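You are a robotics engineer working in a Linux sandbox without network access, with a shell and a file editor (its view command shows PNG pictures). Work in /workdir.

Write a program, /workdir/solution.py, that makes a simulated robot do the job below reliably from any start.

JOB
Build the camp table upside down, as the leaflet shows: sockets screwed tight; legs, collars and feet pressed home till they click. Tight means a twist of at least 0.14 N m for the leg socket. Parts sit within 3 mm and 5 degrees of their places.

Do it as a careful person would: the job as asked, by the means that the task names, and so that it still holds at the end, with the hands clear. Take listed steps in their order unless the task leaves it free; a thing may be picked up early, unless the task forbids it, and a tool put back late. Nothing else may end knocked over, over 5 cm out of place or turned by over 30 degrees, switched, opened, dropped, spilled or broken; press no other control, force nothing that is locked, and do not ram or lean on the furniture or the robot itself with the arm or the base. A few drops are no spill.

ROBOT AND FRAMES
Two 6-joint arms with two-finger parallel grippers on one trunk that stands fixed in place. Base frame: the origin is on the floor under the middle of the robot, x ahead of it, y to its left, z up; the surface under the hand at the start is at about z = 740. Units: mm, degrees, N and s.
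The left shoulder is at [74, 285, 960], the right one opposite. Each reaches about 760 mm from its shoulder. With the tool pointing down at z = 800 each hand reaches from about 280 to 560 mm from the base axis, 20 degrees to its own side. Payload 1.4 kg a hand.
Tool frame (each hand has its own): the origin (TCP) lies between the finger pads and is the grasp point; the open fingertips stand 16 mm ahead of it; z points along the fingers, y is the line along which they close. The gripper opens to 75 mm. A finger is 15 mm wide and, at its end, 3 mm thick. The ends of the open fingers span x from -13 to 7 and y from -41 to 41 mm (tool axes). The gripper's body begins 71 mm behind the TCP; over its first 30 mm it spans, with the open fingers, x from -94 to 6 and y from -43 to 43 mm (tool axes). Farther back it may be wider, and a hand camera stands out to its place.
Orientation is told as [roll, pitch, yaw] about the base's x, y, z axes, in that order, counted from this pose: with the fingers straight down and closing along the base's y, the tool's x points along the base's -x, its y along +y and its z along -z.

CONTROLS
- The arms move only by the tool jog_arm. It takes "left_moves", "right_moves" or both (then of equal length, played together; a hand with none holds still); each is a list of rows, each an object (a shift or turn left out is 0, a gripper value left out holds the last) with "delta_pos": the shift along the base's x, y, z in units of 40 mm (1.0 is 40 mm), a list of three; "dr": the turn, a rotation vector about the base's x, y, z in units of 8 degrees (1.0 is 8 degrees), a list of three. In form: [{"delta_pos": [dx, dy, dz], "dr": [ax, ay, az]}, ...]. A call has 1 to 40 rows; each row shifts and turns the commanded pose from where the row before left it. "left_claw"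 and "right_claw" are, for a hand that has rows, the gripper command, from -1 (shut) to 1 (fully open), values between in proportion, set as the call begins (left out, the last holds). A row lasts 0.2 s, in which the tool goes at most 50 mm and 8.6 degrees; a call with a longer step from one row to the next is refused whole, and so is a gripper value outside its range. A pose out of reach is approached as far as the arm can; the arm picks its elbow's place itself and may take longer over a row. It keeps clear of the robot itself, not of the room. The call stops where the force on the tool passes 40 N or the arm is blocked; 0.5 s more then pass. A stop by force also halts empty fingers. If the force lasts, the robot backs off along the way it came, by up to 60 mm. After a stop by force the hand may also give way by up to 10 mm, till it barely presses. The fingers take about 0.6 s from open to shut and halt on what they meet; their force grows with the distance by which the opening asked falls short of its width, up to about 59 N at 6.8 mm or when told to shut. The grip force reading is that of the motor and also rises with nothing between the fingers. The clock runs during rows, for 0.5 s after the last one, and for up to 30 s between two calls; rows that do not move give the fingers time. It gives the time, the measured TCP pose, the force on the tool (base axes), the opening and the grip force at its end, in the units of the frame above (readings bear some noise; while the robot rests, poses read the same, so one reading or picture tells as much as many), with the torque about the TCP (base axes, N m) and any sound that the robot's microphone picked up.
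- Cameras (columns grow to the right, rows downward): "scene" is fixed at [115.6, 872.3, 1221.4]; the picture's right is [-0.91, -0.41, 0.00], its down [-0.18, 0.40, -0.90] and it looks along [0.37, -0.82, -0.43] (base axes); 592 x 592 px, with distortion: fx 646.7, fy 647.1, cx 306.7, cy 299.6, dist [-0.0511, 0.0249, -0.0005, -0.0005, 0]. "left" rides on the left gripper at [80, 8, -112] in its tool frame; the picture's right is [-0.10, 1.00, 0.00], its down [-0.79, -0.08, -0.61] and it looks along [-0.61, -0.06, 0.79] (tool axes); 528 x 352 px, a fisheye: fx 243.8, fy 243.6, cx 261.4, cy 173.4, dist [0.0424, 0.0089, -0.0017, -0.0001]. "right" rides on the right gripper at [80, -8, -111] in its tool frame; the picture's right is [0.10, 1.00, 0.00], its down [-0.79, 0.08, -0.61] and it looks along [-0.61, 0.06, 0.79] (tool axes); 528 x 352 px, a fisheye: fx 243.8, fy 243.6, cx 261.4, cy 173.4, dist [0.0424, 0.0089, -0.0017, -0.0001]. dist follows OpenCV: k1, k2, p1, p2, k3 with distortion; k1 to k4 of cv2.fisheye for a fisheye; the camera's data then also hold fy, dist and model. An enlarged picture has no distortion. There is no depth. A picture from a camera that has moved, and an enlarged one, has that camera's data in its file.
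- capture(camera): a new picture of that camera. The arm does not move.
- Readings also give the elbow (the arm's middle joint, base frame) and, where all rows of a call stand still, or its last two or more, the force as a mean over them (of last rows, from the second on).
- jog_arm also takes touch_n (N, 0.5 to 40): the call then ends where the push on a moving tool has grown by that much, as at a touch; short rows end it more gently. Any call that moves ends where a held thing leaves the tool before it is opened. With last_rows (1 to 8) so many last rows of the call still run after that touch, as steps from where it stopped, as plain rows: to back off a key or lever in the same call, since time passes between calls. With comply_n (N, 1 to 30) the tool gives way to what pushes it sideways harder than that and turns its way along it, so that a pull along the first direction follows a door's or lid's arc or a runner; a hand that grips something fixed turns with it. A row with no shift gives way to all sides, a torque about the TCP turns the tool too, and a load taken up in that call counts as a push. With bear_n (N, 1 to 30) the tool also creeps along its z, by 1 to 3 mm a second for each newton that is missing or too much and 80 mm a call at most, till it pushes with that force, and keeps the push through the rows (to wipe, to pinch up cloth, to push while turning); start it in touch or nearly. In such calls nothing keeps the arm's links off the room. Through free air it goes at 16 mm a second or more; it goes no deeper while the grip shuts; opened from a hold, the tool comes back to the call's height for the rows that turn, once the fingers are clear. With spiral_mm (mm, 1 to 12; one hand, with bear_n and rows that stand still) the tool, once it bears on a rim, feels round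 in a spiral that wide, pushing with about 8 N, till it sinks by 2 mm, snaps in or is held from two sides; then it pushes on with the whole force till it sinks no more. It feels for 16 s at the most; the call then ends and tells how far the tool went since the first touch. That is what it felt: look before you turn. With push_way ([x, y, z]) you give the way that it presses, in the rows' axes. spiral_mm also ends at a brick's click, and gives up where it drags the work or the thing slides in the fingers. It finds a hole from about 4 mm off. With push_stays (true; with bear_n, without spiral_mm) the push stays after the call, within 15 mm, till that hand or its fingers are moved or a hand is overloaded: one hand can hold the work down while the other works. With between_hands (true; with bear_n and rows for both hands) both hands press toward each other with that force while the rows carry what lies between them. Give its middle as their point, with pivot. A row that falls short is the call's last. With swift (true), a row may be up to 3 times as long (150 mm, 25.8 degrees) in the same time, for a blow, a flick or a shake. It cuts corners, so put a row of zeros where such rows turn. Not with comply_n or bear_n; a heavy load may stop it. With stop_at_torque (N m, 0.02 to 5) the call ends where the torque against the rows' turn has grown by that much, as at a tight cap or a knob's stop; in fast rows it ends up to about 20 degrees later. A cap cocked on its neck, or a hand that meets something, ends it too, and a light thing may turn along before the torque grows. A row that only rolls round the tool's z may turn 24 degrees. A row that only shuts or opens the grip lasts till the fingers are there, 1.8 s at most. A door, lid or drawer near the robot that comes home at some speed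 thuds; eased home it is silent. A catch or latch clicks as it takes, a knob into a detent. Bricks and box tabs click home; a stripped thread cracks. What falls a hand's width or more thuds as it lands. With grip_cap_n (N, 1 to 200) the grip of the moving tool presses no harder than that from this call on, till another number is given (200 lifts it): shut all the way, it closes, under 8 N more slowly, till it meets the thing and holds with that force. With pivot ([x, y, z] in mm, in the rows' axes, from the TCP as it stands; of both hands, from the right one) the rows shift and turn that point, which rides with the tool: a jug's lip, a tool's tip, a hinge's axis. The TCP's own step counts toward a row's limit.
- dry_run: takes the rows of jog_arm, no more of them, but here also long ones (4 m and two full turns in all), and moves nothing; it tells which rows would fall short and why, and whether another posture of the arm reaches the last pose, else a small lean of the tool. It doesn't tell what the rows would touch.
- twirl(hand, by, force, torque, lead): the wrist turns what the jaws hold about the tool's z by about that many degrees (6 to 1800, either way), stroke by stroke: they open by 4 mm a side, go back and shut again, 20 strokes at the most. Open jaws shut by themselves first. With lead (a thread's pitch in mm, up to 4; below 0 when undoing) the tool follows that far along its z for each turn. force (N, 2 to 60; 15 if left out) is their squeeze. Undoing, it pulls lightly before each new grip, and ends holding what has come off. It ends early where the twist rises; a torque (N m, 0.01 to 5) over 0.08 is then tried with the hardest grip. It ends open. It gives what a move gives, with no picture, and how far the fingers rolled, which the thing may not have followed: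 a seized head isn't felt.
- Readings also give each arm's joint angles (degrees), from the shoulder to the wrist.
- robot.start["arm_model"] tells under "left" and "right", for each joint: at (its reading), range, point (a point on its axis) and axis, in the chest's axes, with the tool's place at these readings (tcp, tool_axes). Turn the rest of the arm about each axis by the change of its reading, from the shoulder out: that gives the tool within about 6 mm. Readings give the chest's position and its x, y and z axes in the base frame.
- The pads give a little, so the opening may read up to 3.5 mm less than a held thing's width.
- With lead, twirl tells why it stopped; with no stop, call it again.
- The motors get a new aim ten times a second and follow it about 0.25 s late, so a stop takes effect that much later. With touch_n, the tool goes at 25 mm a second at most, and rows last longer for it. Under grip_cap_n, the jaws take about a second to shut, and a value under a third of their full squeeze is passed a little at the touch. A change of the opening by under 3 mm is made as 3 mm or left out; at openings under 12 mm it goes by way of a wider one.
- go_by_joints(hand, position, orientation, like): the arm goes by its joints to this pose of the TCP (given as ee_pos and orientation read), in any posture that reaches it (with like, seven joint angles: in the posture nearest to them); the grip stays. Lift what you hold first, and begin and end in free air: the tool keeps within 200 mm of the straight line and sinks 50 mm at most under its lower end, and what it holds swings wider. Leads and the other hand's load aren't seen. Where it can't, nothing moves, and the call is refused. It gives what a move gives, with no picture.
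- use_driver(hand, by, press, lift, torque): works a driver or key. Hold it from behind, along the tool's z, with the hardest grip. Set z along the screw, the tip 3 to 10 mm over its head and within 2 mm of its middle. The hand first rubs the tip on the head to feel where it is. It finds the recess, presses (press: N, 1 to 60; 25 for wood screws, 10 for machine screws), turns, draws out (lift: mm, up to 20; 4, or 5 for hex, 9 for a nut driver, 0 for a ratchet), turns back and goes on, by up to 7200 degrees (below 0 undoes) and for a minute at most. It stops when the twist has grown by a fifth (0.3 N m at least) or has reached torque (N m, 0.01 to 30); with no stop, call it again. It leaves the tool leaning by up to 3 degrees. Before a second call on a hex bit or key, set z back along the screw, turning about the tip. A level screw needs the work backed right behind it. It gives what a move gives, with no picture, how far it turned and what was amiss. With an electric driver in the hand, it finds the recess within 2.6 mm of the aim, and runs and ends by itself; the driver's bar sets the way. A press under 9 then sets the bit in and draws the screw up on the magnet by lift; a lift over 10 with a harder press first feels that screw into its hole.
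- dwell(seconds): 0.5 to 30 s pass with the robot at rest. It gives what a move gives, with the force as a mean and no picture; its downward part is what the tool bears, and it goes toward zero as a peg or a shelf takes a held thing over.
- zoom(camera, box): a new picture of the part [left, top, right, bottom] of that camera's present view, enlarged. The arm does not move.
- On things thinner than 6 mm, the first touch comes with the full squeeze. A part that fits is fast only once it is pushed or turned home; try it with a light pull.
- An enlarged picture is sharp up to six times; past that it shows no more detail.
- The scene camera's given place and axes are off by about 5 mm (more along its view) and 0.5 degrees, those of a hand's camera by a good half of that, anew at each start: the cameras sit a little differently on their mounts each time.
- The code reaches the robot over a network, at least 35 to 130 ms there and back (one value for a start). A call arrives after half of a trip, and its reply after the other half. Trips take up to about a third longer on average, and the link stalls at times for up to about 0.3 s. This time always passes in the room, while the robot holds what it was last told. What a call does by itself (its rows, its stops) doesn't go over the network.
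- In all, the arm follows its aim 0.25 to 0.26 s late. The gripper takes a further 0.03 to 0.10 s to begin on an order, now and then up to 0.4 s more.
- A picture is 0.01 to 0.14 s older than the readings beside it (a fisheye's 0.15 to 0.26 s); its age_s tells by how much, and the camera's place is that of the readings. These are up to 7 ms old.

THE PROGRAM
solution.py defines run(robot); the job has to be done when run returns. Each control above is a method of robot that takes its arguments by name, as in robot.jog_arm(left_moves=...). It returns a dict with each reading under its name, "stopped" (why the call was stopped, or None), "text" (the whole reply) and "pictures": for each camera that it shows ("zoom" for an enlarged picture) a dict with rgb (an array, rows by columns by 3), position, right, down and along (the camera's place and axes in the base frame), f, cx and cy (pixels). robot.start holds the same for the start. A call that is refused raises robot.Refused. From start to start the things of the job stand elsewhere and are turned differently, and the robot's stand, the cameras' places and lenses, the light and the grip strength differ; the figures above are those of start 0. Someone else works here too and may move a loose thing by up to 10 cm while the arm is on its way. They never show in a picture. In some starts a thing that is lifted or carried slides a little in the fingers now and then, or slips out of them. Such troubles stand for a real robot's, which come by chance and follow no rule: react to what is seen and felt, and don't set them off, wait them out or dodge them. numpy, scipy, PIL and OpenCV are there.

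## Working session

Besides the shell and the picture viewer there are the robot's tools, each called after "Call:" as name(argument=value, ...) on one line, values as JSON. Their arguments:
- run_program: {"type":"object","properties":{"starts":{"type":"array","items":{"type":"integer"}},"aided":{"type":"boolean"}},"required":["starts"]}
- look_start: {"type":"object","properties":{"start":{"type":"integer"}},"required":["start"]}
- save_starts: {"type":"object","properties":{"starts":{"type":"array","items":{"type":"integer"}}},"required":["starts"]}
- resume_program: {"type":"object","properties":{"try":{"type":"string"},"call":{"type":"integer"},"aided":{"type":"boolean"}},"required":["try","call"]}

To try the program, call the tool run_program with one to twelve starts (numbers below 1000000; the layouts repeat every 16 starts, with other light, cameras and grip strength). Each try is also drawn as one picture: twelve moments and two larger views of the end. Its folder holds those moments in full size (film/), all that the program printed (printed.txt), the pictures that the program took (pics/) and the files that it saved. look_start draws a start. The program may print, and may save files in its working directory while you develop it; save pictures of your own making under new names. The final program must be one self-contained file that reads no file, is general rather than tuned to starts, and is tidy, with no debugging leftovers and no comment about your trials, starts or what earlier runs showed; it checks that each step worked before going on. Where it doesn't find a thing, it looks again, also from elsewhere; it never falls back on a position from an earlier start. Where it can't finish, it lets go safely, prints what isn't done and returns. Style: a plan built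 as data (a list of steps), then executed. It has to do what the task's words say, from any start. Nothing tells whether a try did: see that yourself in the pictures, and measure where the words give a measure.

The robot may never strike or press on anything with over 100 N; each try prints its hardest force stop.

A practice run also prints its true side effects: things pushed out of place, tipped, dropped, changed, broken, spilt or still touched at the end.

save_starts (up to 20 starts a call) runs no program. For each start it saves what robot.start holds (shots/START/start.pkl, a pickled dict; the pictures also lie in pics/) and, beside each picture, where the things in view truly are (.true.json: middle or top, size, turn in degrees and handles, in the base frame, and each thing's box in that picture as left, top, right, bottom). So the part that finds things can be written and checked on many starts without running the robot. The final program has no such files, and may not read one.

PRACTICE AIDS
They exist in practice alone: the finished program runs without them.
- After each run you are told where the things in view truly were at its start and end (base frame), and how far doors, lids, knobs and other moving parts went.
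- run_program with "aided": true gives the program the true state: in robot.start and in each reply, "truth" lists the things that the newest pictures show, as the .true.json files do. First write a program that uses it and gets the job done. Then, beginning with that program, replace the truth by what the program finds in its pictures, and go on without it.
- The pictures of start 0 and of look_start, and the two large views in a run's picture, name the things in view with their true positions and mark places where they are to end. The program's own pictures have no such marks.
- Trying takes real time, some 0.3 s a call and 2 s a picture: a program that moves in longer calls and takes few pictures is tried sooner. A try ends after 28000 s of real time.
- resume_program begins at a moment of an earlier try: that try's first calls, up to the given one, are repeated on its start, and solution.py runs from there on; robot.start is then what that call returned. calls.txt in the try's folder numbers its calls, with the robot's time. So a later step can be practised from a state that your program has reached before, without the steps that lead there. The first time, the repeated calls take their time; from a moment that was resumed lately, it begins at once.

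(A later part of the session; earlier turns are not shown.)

View /workdir/runs/033_start92/film.png

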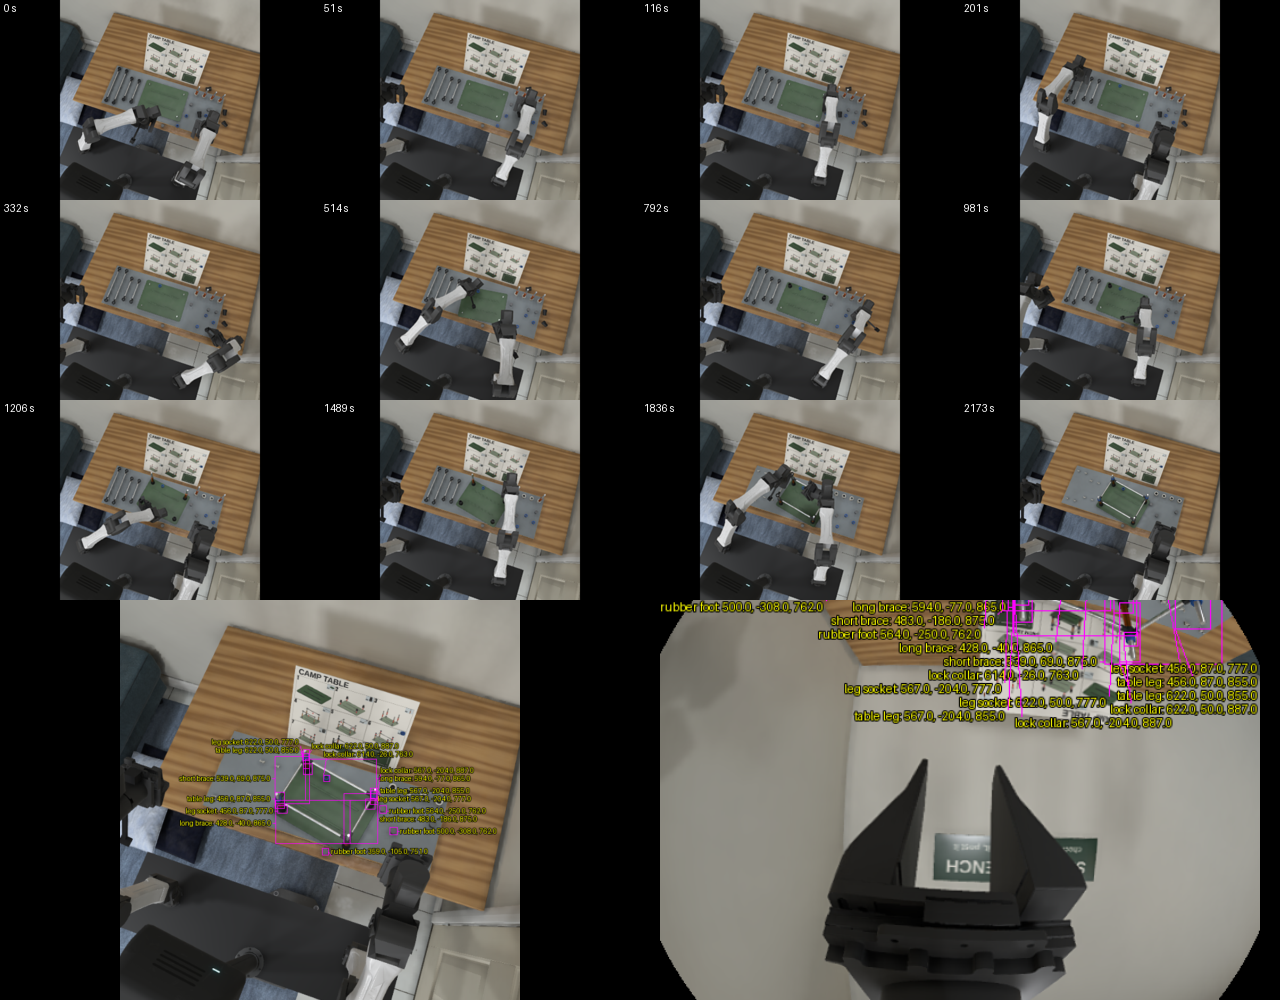

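```bash
cd /workdir && cat src/g_plan.py
```

```text
# ---------------------------------------------------------------- grips, routes and paths

LIFT, HOVER = 34.0, 14.0
REGRIP = 1.2
JOINT_LEVERS = np.array([9, 8, 6, 4, 3.5, 2.5])
CHANCE = np.random.default_rng(0)


@dataclass
class Grasp:
    """The tool's pose in a part's frame, the width held, the opening to come with, and how poor a hold it is."""
    frame: np.ndarray
    width: float
    opening: float
    cost: float


def in_view(points, width):
    """Whether the hand's camera has a free sight of these tool-frame points."""
    local = carry(inverse(EYE), points)
    framed = np.abs(np.arctan2(local[:, :2], local[:, 2:])) < np.radians([50, 37])
    free = angle((points - EYE[:3, 3]) * [1, 0, 1], UP) < (50 if width > 11 else 27)
    return framed.all(-1) & free


def rod_grasps(shape):
    """Pinches of a brace's rod, deep ones for a cradle and shallow ones for a level surface."""
    low, high, width = shape.bands[0]
    found = []
    for turn, roll, tilt, floor in itertools.product((0, 180), range(-45, 46, 15), range(-45, 46, 15), (-4.5, 1.7)):
        opening = width + (14 if abs(roll) < 20 and floor < 0 else 7)
        tool = shift(z=5) @ spin(EX, roll) @ pointing(turn, tilt, (0, 0, 0))
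        lowest = carry(tool, block((-5.6, -opening / 2 - 2.7, 0), (7, opening / 2 + 2.7, 0)))[:, 2].min()
        reach = min(7.0, (lowest - floor) / -tool[2, 2])
        grip = reach + 6 * math.tan(math.radians(abs(tilt)))
        cost = abs(roll) / 60 + abs(tilt) / 150 + 2 / max(grip, 0.1) + 1.0 * (floor > 0)
        found += [Grasp(shift(along) @ tool @ shift(z=reach - 16), width, opening, cost + abs(along) / 120)
                  for along in np.linspace(low + 16, high - 16, 5) if grip > 3]
    return found


def clean_pinches(kind, tools, width):
    """Whether a hand in these poses touches a part only where it has this width, and whether it keeps above its foot."""
    body, cover = body_of(kind), hand_balls(round(width + 1.5))
    fingers, rest = carry_balls(tools, cover[cover[:, 3] <= 2] * [1, 1, 1, 0]), carry_balls(tools, cover[cover[:, 3] > 2])
    return (body.gap(fingers) > 0) & (body.gap(rest) > 3), fingers[..., 2].min(-1) > 2.4


def end_pinches(shape, asides=(0,)):
    """Pinches of a socket by its two end faces."""
    return [Grasp(shift(*shape.middle) @ spin(EX, side) @ pointing(0, 0, (aside, 0, 13)), shape.height, shape.height + 14, 0.9)
            for side in (-90, 90) for aside in asides if shape is SHAPES["socket"]]


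@functools.cache
def grasps(kind):
    """A spread of pinches in which the fingers have a line of contact and touch nothing else."""
    shape = SHAPES[kind]
    if shape.rod:
        return rod_grasps(shape)
    sections, found = np.array(FINGER)[::-1], []
    for (low, high, width), tilt in itertools.product(shape.bands, range(-140, 141, 10)):
        line = balls(np.outer(np.arange(low + 0.25, high, 0.5), UP), 0)
        short = high - low < 25
        heights = spaced(low - 2, high + 2, 1) if short else spaced(low + 9, high - 9, 25)
        tools = np.array([pointing(0, tilt, (0, 0, height)) @ shift(z=-depth) for height in heights for depth in (2, 6, 9.5)])
        x, _, z = np.moveaxis(carry_balls(inverse(tools), line)[..., :3], -1, 0)
        inside = np.minimum(np.minimum(16 - z, 7 - x), 0.8 * (x - np.interp(z, sections[:, 0], sections[:, 1])))
        contact = np.minimum(np.sum(np.clip((inside - 1) / 3, 0, 1) * (z > -25), -1) / 2, 14)
        clean, raised = clean_pinches(kind, tools, width)
        fine = (contact > 3.4) & clean & (raised | (abs(tilt) >= 70))
        tips = (tools @ shift(z=16))[:, :3, 3]
        merit = np.where(fine, contact + 0.02 * (tips[:, 2] - 5 * np.abs(tips[:, 0])), -np.inf)
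        for _ in range(4):
            k = merit.argmax()
            if np.isfinite(merit[k]):
                unseen = not in_view(carry(inverse(tools[k]), [[0, 0, shape.middle[2] * short]]), width)[0]
                found.append(Grasp(tools[k], width, width + 14, 4 / contact[k] + 1.5 * unseen))
                merit[norm(tips - tips[k]) < (2.9 if short else 12)] = -np.inf
    return found + end_pinches(shape)


@functools.cache
def rough_grasps(kind):
    """Narrow, shallow and slanted pinches for getting a part out of a tight place, and the holds that they straighten into."""
    shape, picks, holds = SHAPES[kind], [], []
    shallow = end_pinches(shape, (1.5, 3, 4.5))
    for low, high, width in () if shape.long else shape.bands:
        tools = np.array([pointing(0, tilt, (0, 0, (low + high) / 2)) @ shift(x=aside, z=-12.7)
                          for tilt in range(-155, 156, 5) for aside in ((-2.5, 0.5, 3.5) if abs(tilt) > 115 else (0.5, 3.5))
                          if abs(tilt) > 115 or tilt % 10 == 0])
        shallow += [Grasp(tool, width, width + 14, 0.85) for tool in tools[clean_pinches(kind, tools, width)[0]]]
    for grasp, slant in itertools.product(grasps(kind) + shallow, (0,) if shape.long else range(-24, 25, 8)):
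        phase = spin(UP, 0 if shape.rod else 3.82 * len(picks) % 10)
        frame = phase @ shift(*shape.middle) @ spin(EX, slant) @ shift(*-shape.middle) @ grasp.frame
        across = carry(inverse(frame), shape.vertices)[:, 1]
        opening = round((np.ptp(across) if slant else grasp.width) + 7)
        frame = frame @ shift(y=(across.min() + across.max()) / 2 * bool(slant))
        picks.append(Grasp(frame, grasp.width, opening, grasp.cost + abs(slant) / 20))
        holds.append(replace(grasp, opening=opening))
    return picks, holds


def strain(joints, least=3.0):
    room = joint_room(joints)
    awkward = np.abs(joints[..., 4:] - [90, 0]).sum(-1) / 300 + np.maximum(0, 65 - joints[..., 2]) / 60
    return np.where(room > least, np.maximum(0, 1 - room / 18), np.inf) + awkward


def pressing_cost(hand, joints, force):
    """How badly postures suit for pressing: the joints give way, and the pose aimed at has to be within reach."""
    pressed, give = joints + wind_up(hand, joints, -force * UP), lag(hand, joints, force) / MOST_LAG
    free = Obstacles([TRUNK], ARM_BASES).gap(bulk_balls(hand, pressed, forward(hand, pressed))) > 0
    return np.where(free & (joint_room(pressed) > 0), give + 2 * np.maximum(0, give - 1), 3)


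class Stance:
    """A pose of a part, maybe on supports that it is slid onto, and what coming and going there costs each hand.

    The costs, by grasp and symmetry, begin as hopeful guesses and are checked on demand.
    """

    def __init__(self, world, part, frame, rise=LIFT, supports=(), force=0.0, extra=0.0, spare=0.0, choices=None,
                 postures=PARKED):
        rise = world.mouth(supports[0])[2] - frame[2, 3] + HOVER if supports else rise
        self.world, self.part, self.frame, self.rise, self.supports = world, part, frame, rise, supports
        self.force, self.spare, self.postures = force, spare, postures
        self.base = world.ground(frame)
        self.local, self.grasps = inverse(world.base(self.base)) @ frame, choices or grasps(part.kind)
        self.tools = frame @ SHAPES[part.kind].symmetries @ np.array([grasp.frame for grasp in self.grasps])[:, None]
        self.openings = np.array([grasp.opening for grasp in self.grasps])
        heights = self.tools[..., 2, :] @ np.array([(7, 0, 16, 1), (-5.6, 0, 16, 1), (-94, 0, -63, 1), (87, 0, -120, 1)]).T
        sideways = np.abs(self.tools[..., 2, 1])
        tips = heights[..., :2].min(-1) - sideways * (self.openings[:, None] / 2 + 2.7)
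        body = np.minimum(heights[..., 2] - 43 * sideways, heights[..., 3] - 19) + BOARD_THICK
        above = np.minimum(tips, body) > world.level(carry(frame, SHAPES[part.kind].middle), -20) + 1.5
        self.costs, self.checked, self.obstacles = {}, {}, {}
        self.extra = np.broadcast_to(np.reshape(extra, (-1, 1)), above.shape)
        for hand in HANDS:
            self.costs[hand], self.checked[hand] = np.full(above.shape, np.inf), np.zeros(above.shape, bool)
            guess = world.belief.guess_joints(hand, np.array([self.tools[above], moved(self.tools[above], rise * UP)]))
            self.costs[hand][above] = strain(guess, -3).max(0) + self.extra[above]

    def check(self, hand, indices, count=3):
        """Checks the most hopeful symmetries of these grasps for reach and clearance, also on the way up and back."""
        costs, world = self.costs[hand], self.world
        best = np.argsort(costs[indices], axis=1)[:, :count]
        rows, columns = np.repeat(indices, best.shape[1]), best.ravel()
        fresh = np.isfinite(costs[rows, columns]) & ~self.checked[hand][rows, columns]
        rows, columns = rows[fresh], columns[fresh]
        if not len(rows):
            return
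        if hand not in self.obstacles:
            self.obstacles[hand] = world.obstacles(hand, [self.part], postures=self.postures)
        tools = self.tools[rows, columns]
        ways = [moved(tools, share * self.rise * UP) for share in (0, 0.5, 1)]
        ways += [tools @ shift(z=-share * BACK_OFF) for share in (0.5, 1)]
        joints = world.belief.joints_for(hand, np.array(ways), 2)
        found, least = strain(joints, 3 + self.spare).max(0) + self.extra[rows, columns], np.full(len(rows), np.inf)
        if self.force:
            found += pressing_cost(hand, joints[0], self.force)
        for posture, opening in itertools.product(joints, set(self.openings[rows])):
            alive = np.isfinite(found) & (least > 1.5) & (self.openings[rows] == opening)
            if alive.any():
                gaps = world.gaps(self.obstacles[hand], hand, posture[alive], opening, spare=self.spare)
                least[alive] = np.minimum(least[alive], gaps)
        found += 0.5 * np.maximum(0, 1 - least / 10) + 1.0 * np.maximum(0, 1 - least / 4)
        found += 2.5 * np.maximum(0, 1 - self.things.gap(bulk_balls(hand, joints[0], tools)) / 14)
        costs[rows, columns] = np.where(least > 1.5, found, np.inf)
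        self.checked[hand][rows, columns] = True

    def things(self):
        return self.world.obstacles(skip=[self.part], surfaces=False)

    def hopes(self):
        """Costs by hand, grasp and symmetry; unchecked ones count as a little worse than guessed."""
        return np.array([self.costs[hand] + 0.3 * ~self.checked[hand] for hand in HANDS])

    def best(self, hand):
        """The cheapest cost and tool pose for one hand."""
        while True:
            hopes = self.hopes()[HANDS.index(hand)]
            g, k = np.unravel_index(hopes.argmin(), hopes.shape)
            if np.isinf(hopes[g, k]) or self.checked[hand][g, k]:
                return hopes[g, k], self.tools[g, k]
            self.check(hand, np.argsort(hopes.min(1))[:8])


@dataclass
class Move:
    """One grip; pick is the tool's pose in the part's frame."""
    hand: str
    grasp: Grasp
    pick: np.ndarray
    target: Stance


def cheapest_moves(start, stops, goals, limit=np.inf):
    """The cheapest chain of grips from a stance to a goal, by way of any stops, and its cost."""
    if not goals:
        return [], np.inf
    nodes = [start, *stops, *goals]
    own = np.array([grasp.cost for grasp in start.grasps]) + REGRIP
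    own = own + start.world.whim * (CHANCE.random((2, len(own))) + CHANCE.random((2, 1)))
    hopes = np.array([node.hopes().min(-1) for node in nodes], np.float32)
    lengths = np.array([(hope + own + hopes).min((1, 2)) for hope in hopes])
    while True:
        graph = np.where(np.isfinite(lengths), lengths, 0)
        graph[-len(goals):] = 0
        costs, before = dijkstra(graph, indices=0, return_predecessors=True)
        path = [len(nodes) - len(goals) + costs[-len(goals):].argmin()]
        if not costs[path[0]] < limit:
            return [], np.inf
        while path[0]:
            path.insert(0, before[path[0]])
        moves = []
        for i, j in zip(path, path[1:]):
            both = hopes[i] + own + hopes[j]
            h, g = np.unravel_index(both.argmin(), both.shape)
            hand, picks = HANDS[h], {k: nodes[k].hopes()[h, g].argmin() for k in (i, j)}
            if all(nodes[k].checked[hand][g, picks[k]] for k in (i, j)):
                moves.append(Move(hand, nodes[j].grasps[g], inverse(nodes[i].frame) @ nodes[i].tools[g, picks[i]], nodes[j]))
                continue
            for k in (i, j):
                nodes[k].check(hand, np.argsort(both[h])[:min(8, np.isfinite(both[h]).sum())])
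                hopes[k] = nodes[k].hopes().min(-1)
                lengths[k] = lengths[:, k] = (hopes[k] + own + hopes).min((1, 2))
            break
        else:
            return moves, costs[path[-1]]


def free_spots(world, part, anchors, heading=0):
    """Level places with room around them for a part, one near each anchor and well apart."""
    shape, board = SHAPES[part.kind], world.belief.board
    length = 2 * shape.rod or shape.height * (part.kind == "leg")
    reach = 20 if length else shape.height / 2 + 12
    offsets = spaced(-length / 2, length / 2, 25)[:, None] * (rotation(heading * UP) @ EX)
    spots = carry(board, [(x, y, 0) for x in range(-130, 131, 13) for y in range(-520, 400, 13)])
    ends = spots[:, None] + offsets[[0, len(offsets) // 2, -1]]
    spots[:, 2] = world.level(ends, reach + 4).max(1)
    spots = spots[spots[:, 2] == world.level(ends, -reach - 4).min(1)]
    obstacles = world.obstacles(skip=[part], surfaces=False)
    room = obstacles.gap(balls(spots[:, None] + offsets + 12 * UP, reach).reshape(len(spots), -1, 4))
    wide = obstacles.gap(balls(spots + 90 * UP, 60)[:, None])
    costs, chosen = np.where(room > 4, -room / 25 - wide / 50, np.inf), []
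    for anchor in anchors:
        if np.isfinite(costs).any():
            chosen.append(spots[np.argmin(costs + norm((spots - anchor)[:, :2]) / 150)])
            costs[norm(spots - chosen[-1]) < 45] = np.inf
    return chosen


def stages(world, part, goal, choices=None):
    """Stances in which a part can be set down to be gripped anew."""
    shape, board, top = SHAPES[part.kind], world.belief.board, world.belief.top
    anchors = np.array([(*xy, goal[2]) for xy in ((420, 0), (420, -220), goal[:2], (400, 120), (450, 300))])
    if shape.rod:
        frames = [board @ shift(0, y, 7) for kind, y in CRADLES if kind == part.kind]
        if part.kind == "short brace" and not world.loose("long brace"):
            frames += [top @ shift(0, y, home("long brace", 0)[2, 3] + 8.5) for y in (0, -50, 50)]
        frames += [resting(part.kind, 0, heading, spot) for heading in (0, 90, 45, 135)
                   for spot in free_spots(world, part, anchors, heading)]
    elif part.kind == "leg":
        frames = [resting(part.kind, 90, heading + turn, spot) for heading in range(0, 180, 30)
                  for spot in free_spots(world, part, anchors[:2], heading) for turn in (0, 180)]
    else:
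        spots = free_spots(world, part, np.vstack([anchors] * 2))
        frames = [resting(part.kind, 0, 0, spot) for spot in spots]
        frames += [resting(part.kind, shape.tilts[1], heading, spot) for spot in spots[:2] for heading in range(0, 360, 45)]
    taken = [world.frame(other) for other in world.parts if other.kind == part.kind and other.base not in HANDS]
    places = [(frame, []) for frame in frames] + [(world.frame(cup), [cup]) for cup in world.loose("cup") if part.kind == "leg"]
    for frame, supports in places:
        if all(norm(other[:3, 3] - frame[:3, 3]) > 20 or angle(other[:3, 2], frame[:3, 2]) > 20 for other in taken):
            yield Stance(world, part, frame, supports=supports, spare=3, choices=choices)


def route(world, part, goals):
    """The moves that take a part to one of its goals; none if there is no way."""
    start = Stance(world, part, world.frame(part))
    moves, cost = cheapest_moves(start, [], goals)
    if goals and cost > 4.5:
        longer, _ = cheapest_moves(start, list(stages(world, part, goals[0].frame[:3, 3])), goals, cost - 0.5)
        moves = longer or moves
    return moves


def havens(world, part, blocked, choices=None):
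    """Stances in which a part is away from a blocked one. A leg waits best in a socket; collars and feet keep off the top."""
    sockets = [other for other in world.parts if other.kind == "socket" and other.done and not world.fitted("leg", other.slot)]
    if part.kind == "leg" and sockets:
        return [Stance(world, part, world.belief.top @ home("leg", socket.slot), supports=[socket]) for socket in sockets]
    return [stance for stance in stages(world, part, carry(world.belief.board, (-50, -320, 0)), choices)
            if norm((stance.frame[:3, 3] - world.middle(blocked))[:2]) > (80 if part is blocked else 200)
            and not (part.kind in TOPPINGS and world.ground(stance.frame, 65) == "top")]


def freeing_move(world, part):
    """A move that gets a part out into the open, by a rough pinch if no plain one comes easily."""
    for picks, holds, limit in ((None, None, 3.5), (*rough_grasps(part.kind), np.inf)):
        start = Stance(world, part, world.frame(part), choices=picks)
        if start.hopes().min() < limit and (moves := cheapest_moves(start, [], havens(world, part, part, holds), limit)[0]):
            return moves[0]
    return None


def blockers(world, part):
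    """The fewest loose things that keep a part from being taken about as well as it could be, the worst first."""
    def best_without(group):
        picks = rough_grasps(part.kind)[0]
        start = Stance(world.without(group), part, world.frame(part), extra=[pick.cost for pick in picks], choices=picks)
        return min((start.best(hand) for hand in HANDS), key=lambda found: found[0])

    others = sorted((other for kind in STOCK for other in world.loose(kind) if other is not part),
                    key=lambda other: norm((world.middle(other) - world.middle(part))[:2]))
    groups = [group for count in range(4) for group in itertools.combinations(others[:4], count)] + [others]
    enough = best_without(others)[0] + 1.0
    for group in groups if np.isfinite(enough) else ():
        cost, tool = best_without(group)
        if cost < enough:
            cover = np.vstack(carry_balls(np.array([tool, tool @ shift(z=-BACK_OFF)]), hand_balls(44)))
            gaps = {other: body_of(other.kind).gap(carry_balls(inverse(world.frame(other))[None], cover))[0] for other in group}
            return sorted((other for other in group if group is not others or gaps[other] < 12), key=gaps.get)
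    return []


def at_risk(world, plan):
    """The loose parts that shouldn't wait where they are.

    A jolt may roll a socket off the board's front edge. The top may sweep collars and feet away,
    and they may be hard to take once the legs and braces stand.
    """
    board = inverse(world.belief.board)
    teetering = [part for part in world.loose("socket") if angle(world.frame(part)[:3, 2], UP) > 45
                 and norm(carry(board, world.middle(part))[::2] - (-BOARD_HALF[0], 14)) < 7]
    later = world.without([part for part in world.parts if SHAPES[part.kind].long])
    later.parts += [Part(step.kind, "top", home(step.kind, step.slot)) for step in plan if step.kind not in TOPPINGS]
    starts = [Stance(later, part, world.frame(part)) for kind in TOPPINGS for part in world.loose(kind)]
    sweep = 38 if world.loose("socket") else 0
    return teetering + [start.part for start in starts if world.ground(start.frame, sweep) == "top"
                        or world.ground(start.frame, 100) == "top" and min(start.best(hand)[0] for hand in HANDS) > 2]


def firmest_move(world, part):
    """The grip that suits best for pressing a part where it stands."""
    start, goal = (Stance(world, part, world.frame(part), 0, force=25) for _ in range(2))
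    moves, _ = cheapest_moves(start, [], [goal])
    if not moves:
        raise Setback(f"the {part.kind} can't be gripped where it stands")
    return moves[0]


def longest_stroke(world, part, frame):
    """The hand, the grasp and the clockwise run of spins, in degrees, that turn a socket best."""
    upper = {round(angle(grasp.frame[:3, 2], -UP)): replace(grasp, width=27, opening=44) for grasp in grasps(part.kind)[::-1]
             if grasp.frame[2, 3] > 25 and grasp.frame[0, 2] >= 0 and grasp.frame[2, 2] < -0.45}
    stance, best = Stance(world, part, frame, 5, spare=3, choices=list(upper.values()), postures=WATCHING), (0.0, None)
    for hand in HANDS:
        stance.check(hand, np.arange(len(upper)), 36)
        for (tilt, grasp), costs in zip(upper.items(), stance.costs[hand]):
            for first, count in itertools.product(range(36), range(4, 19)):
                merit = np.sum(1.3 - costs[(first - np.arange(count)) % 36]) * (1 - tilt / 120)
                if merit > best[0]:
                    best = (merit, (hand, grasp, 10.0 * (first - np.arange(count))))
    if not best[0]:
        raise Setback("there is no room to turn the socket")
    return best[1]


def joint_span(start, end):
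    """About how far the hand travels between two postures, in mm."""
    return norm((end - start) * JOINT_LEVERS)


def find_path(world, hand, goal, width, load, margin):
    """Joint waypoints to a goal posture, by way of raised postures where the straight way is blocked."""
    start, obstacles = world.arms[hand].joints, world.obstacles(hand)
    ends = np.array([start, goal])
    tight = world.gaps(obstacles, hand, ends, width, load) - 1.5

    @functools.cache
    def free(i, j):
        samples = np.linspace(nodes[i], nodes[j], 2 + int(joint_span(nodes[i], nodes[j]) / 12))
        needed = np.minimum(margin, (tight + 0.15 * joint_span(ends, samples[:, None])).min(-1))
        return all((world.gaps(obstacles, hand, samples[k::4], width, load) >= needed[k::4]).all()
                   for k in range(min(4, len(samples))))

    def way_out(joints):
        for _ in range(12):
            tries = np.clip(joints + CHANCE.normal(0, 7 / JOINT_LEVERS, (40, 6)), JOINT_LOW + 2, JOINT_HIGH - 2)
            joints = tries[np.argmax(world.gaps(obstacles, hand, tries, width, load) + 0.3 * forward(hand, tries)[:, 2, 3])]
            yield joints

    tools = world.belief.tool(hand, ends)
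    lifts = [np.array([0, -a, -b, c, 0, 0]) for a, b, c in ((12, 0, 6), (25, 0, 12), (25, 20, 30), (45, -10, 20))]
    near = [[joints + lift for lift in lifts]
            + [world.belief.joints_for(hand, moved(tool, up * UP - back * unit((tool[:3, 3] - MOUNT[hand]) * [1, 1, 0])), 2)
               for up, back in ((40, 0), (90, 0), (150, 0), (40, 60), (110, 70), (200, 80))]
            + [world.belief.joints_for(hand, tool @ shift(z=-70), 2)] for joints, tool in zip(ends, tools)]
    nodes = [start, goal] + [joints for side in near for joints in side if joint_room(joints) > 1]
    nodes += list(np.clip(CHANCE.normal(ends.mean(0) - [0, 25, 5, 0, 0, 0], [20, 15, 20, 25, 20, 30], (12, 6)),
                          JOINT_LOW + 5, JOINT_HIGH - 5))
    nodes = np.array(nodes + [joints for end in ends if margin < 15 for joints in way_out(end)])
    usable = np.r_[True, True, world.gaps(obstacles, hand, nodes[2:], width, load) > min(margin, tight.min() + 2)]
    lengths = np.where(usable & usable[:, None], joint_span(nodes, nodes[:, None]) + 40, np.inf)
    while True:
        _, before = dijkstra(np.where(np.isfinite(lengths), lengths, 0), indices=1, return_predecessors=True)
        if before[0] < 0:
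            return None
        path = [0]
        while path[-1] != 1:
            path.append(before[path[-1]])
        blocked = next((edge for edge in zip(path, path[1:]) if not free(*edge)), None)
        if blocked is None:
            return nodes[path[1:]]
        lengths[blocked], lengths[blocked[::-1]] = np.inf, np.inf


def viewpoints(world, hand, targets, distance, seen_from=(), skip=(), beside=None):
    """Postures from which a hand's camera has a free view of some points, best first.

    The view is steep, or from the side where it is to watch the arm beside it at work.
    """
    target = np.mean(targets, 0)
    turns = np.array([pointing(heading, tilt, (0, 0, 0)) for heading in range(-120, 121, 15) for tilt in range(-15, 96, 10)])
    rays = np.concatenate([turns[:, :3, :3] @ rotation(-a * EY)[:, 2] for a in (12, 27)] * 4)
    ranges = np.repeat(distance * np.array([1, 1.25, 1.5, 1.8]), len(rays) // 4)
    eyes = target - rays * ranges[:, None]
    turns = np.concatenate([turns] * 8)
    joints = world.belief.joints_for(hand, moved(turns, eyes - turns[:, :3, :3] @ EYE[:3, 3]), 2)
    costs = (strain(joints) + np.abs(angle(rays, -UP) - (60 if beside else 0)) / 40 + ranges / distance
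             + np.abs(joints[:, 4:] - [90, 0]).sum(-1) / 200 + joint_span(joints, world.arms[hand].joints) / 1500)
    for eye in seen_from:
        costs += 2 * np.maximum(0, 1 - angle(rays, target - eye) / 30)
        if beside:
            costs += 1.5 * np.abs(unit(rays[:, :2]) @ unit((target - eye)[:2])) ** 2 / len(seen_from)
    order = np.argsort(costs)[:min(400, np.isfinite(costs).sum())]
    order = order[world.gaps(world.obstacles(hand, postures=None if beside else PARKED), hand, joints[order], OPEN) > 20][:80]
    things = world.obstacles(skip=skip, surfaces=False)
    for point in targets if len(order) else ():
        sights = point + (eyes[order] - point)[:, None] * np.linspace(0.08, 1, 30)[:, None]
        hidden = things.gap(balls(sights, 12).reshape(-1, 30, 4)) < 0
        hidden |= angle(np.einsum("nji,nj->ni", turns[order, :3, :3], point - eyes[order]) * [1, 0, 1], UP) > 30
        if beside:
            cover = np.vstack([carry_balls(beside.tool, hand_balls(round(beside.width))), link_balls(beside.hand, beside.joints)])
            hidden |= (cdist(sights.reshape(-1, 3), cover[:, :3]) < cover[:, 3] + 9).reshape(len(order), -1).any(1)
        costs[order] += 1.5 * hidden
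    return list(joints[order[np.argsort(costs[order])]])
```

```bash
cd /workdir && W=170 dev/o 033_start92 92 200 | head -60; grep -n "" runs/033_start92/jog.txt | sed -n 60,82p | cut -c1-250
```

```text
[92 144] identify [ 473.2 -72.4 1010.8] ['collar'] -> collar [ 456.8 -101.6 762.9] tilt 0 q0.00
[92 144] refit collar [473.2 -72.4 767.8] tilt 35.0 q0.00 v0.0 moved [ 0. 0. 0. 0. 0. -243.]
[92 144] SETBACK a collar isn't where it should be
[92 144] FAILED g [<collar right None> <collar board None>] a collar isn't where it should be
[92 144] recover
[92 144] free_hand right
[97 150] survey {'socket': 4, 'leg': 4, 'long brace': 2, 'short brace': 2, 'collar': 4, 'foot': 4}
[152 279] make_room [<collar board None>]
[152 279] shift_aside <collar board None> M(right ga0+ w22 [-0. 0. 18.8] S[ 435.6 -333. 749.6]t0)
[152 279] grasp <collar board None> M(right ga0+ w22 [-0. 0. 18.8] S[ 435.6 -333. 749.6]t0)
[155 290] remeasure right <collar board None>
[156 290] refit collar [ 393.4 -199.5 755.6] tilt 1.0 q0.75 v1.0 moved [ 0.3 -0.1 -0.2 -0.5 0.1 -0. ]
[163 300] place right <collar right None> S[ 435.6 -333. 749.6]t0
[166 303] fit collar [ 436. -331. 801.5] tilt 3.0 q0.93 n59 moved [-0.4 -2.6 -0. 0.8 0.1 -1.5]
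[167 305] lower [ 433.8 -333.1 768.8] -1
[171 310] CHECKPOINT cp00 pics 81 cpu 110
[171 310] perform socket/1
[171 310] screw socket/1
[171 310] deliver socket/1
[171 310] route socket [ 516.9 -323.4 763.5] [M(right ga50- w24 [ 7.3 0. 34.7] S[ 422.3 -398.1 749.4]t0) M(right ga50+ w24 [-7.3 0. 37.5] S[623.5 81.7 755.4]t0)] 2s
[171 310] shift_aside <socket board None> M(right ga50- w24 [ 7.3 0. 34.7] S[ 422.3 -398.1 749.4]t0)
[171 310] grasp <socket board None> M(right ga50- w24 [ 7.3 0. 34.7] S[ 422.3 -398.1 749.4]t0)
[174 318] remeasure right <socket board None>
[175 318] refit socket [ 518.7 -327. 764. ] tilt 96.2 q0.94 v1.0 moved [-0.1 0.3 -1.7 1.8 -3.5 0. ]
[180 325] place right <socket right None> S[ 422.3 -398.1 749.4]t0
[183 331] fit socket [ 419.5 -403.7 816.7] tilt 0.7 q0.88 n60 moved [-0.2 0. -0. -0.1 -0.4 -0.9]
[184 333] lower [ 419. -403.3 784.8] -1
[188 338] route socket [ 422.1 -398.2 769.8] [M(right ga50+ w24 [-7.3 0. 37.5] S[623.4 81.5 755.8]t0)] 0s
[188 338] grasp <socket board None> M(right ga50+ w24 [-7.3 0. 37.5] S[623.4 81.5 755.8]t0)
[191 346] remeasure right <socket board None>
[192 346] refit socket [ 422.1 -395.2 769.8] tilt 0.2 q0.98 v1.0 moved [0. 0.2 1.7 0. 3. 0. ]
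[197 353] place right <socket right None> S[623.4 81.5 755.8]t0
[200 358] fit socket [615.6 77.6 819.7] tilt 0.2 q0.96 n76 moved [0. 0.3 0. 0.1 0.3 0.8]
60:128 right call 7 5.27 40.60 94.01 7.49 113.53 24.20 5.16 39.39 95.40 6.94 113.30 24.14
61:130 right call 18 -11.55 47.55 69.03 65.28 94.65 -89.04 -11.48 46.24 70.50 64.56 95.08 -88.87
62:132 right call 13 -23.25 43.68 68.02 30.13 63.65 -31.43 -23.32 43.76 68.57 30.83 63.59 -31.84
63:134 right call 16 0.65 -15.01 64.68 79.86 91.08 0.34 0.49 -14.51 63.51 80.51 90.88 0.31
64:135 left call 16 2.02 48.03 70.14 17.06 91.27 4.42 1.42 48.68 68.58 17.98 90.81 3.64
65:137 left call 16 1.40 -15.43 64.06 80.74 90.77 1.11 0.83 -15.79 65.35 79.83 90.38 0.97
66:138 right call 18 -31.42 52.10 76.80 8.12 53.05 -34.38 -31.07 51.15 77.79 7.91 53.63 -33.70
67:139 right call 2 -31.88 50.94 76.87 7.97 52.34 -34.62 -31.67 50.99 77.79 7.81 52.80 -34.56
68:141 right call 15 -22.45 53.21 62.15 72.00 103.21 -69.56 -22.55 52.86 61.66 72.36 102.83 -69.22
69:142 right call 2 -22.26 52.11 65.26 69.70 103.62 -69.12 -22.41 52.54 65.02 70.49 103.25 -68.88
70:144 right call 16 0.54 -15.29 65.33 79.63 90.72 -0.17 0.67 -15.74 65.34 79.50 91.31 0.17
71:145 left call 16 -15.35 53.41 54.51 57.89 89.77 2.40 -14.88 53.57 53.49 58.72 89.94 2.54
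72:146 left call 2 -16.01 51.89 57.22 56.55 89.39 1.51 -15.49 53.61 54.96 58.01 89.91 2.15
73:148 left call 5 -21.44 43.51 75.09 67.17 90.62 -4.04 -21.34 44.85 73.31 68.12 90.52 -3.81
74:150 left call 14 0.33 -16.14 65.77 79.42 89.68 -0.02 -0.30 -15.47 64.36 80.51 89.26 -0.44
75:151 right call 17 -27.58 41.92 72.50 31.94 90.57 -0.86 -27.50 40.84 72.46 32.49 90.74 -0.83
76:153 right call 3 -27.58 41.92 72.50 31.94 90.57 -0.86 -27.62 40.87 72.48 32.53 90.73 -0.84
77:154 right call 15 21.44 34.40 102.48 44.41 89.67 -42.22 21.87 34.82 101.99 44.39 90.00 -41.42
78:157 right call 3 20.47 35.24 104.59 40.75 88.98 -42.98 20.93 34.86 104.22 41.46 89.55 -42.27
79:158 right call 2 20.97 35.35 104.01 40.52 88.75 -42.59 21.04 34.87 104.13 41.04 89.22 -42.26
80:159 right call 4 21.08 38.43 105.53 36.76 89.37 -42.51 21.11 37.51 105.70 37.18 89.27 -42.20
81:160 right call 2 21.12 38.84 104.52 37.37 89.42 -42.50 21.11 38.04 104.80 37.41 89.28 -42.19
82:161 right call 2 21.14 38.27 105.29 36.75 89.45 -42.49 21.00 37.93 105.20 36.97 89.15 -42.20
```

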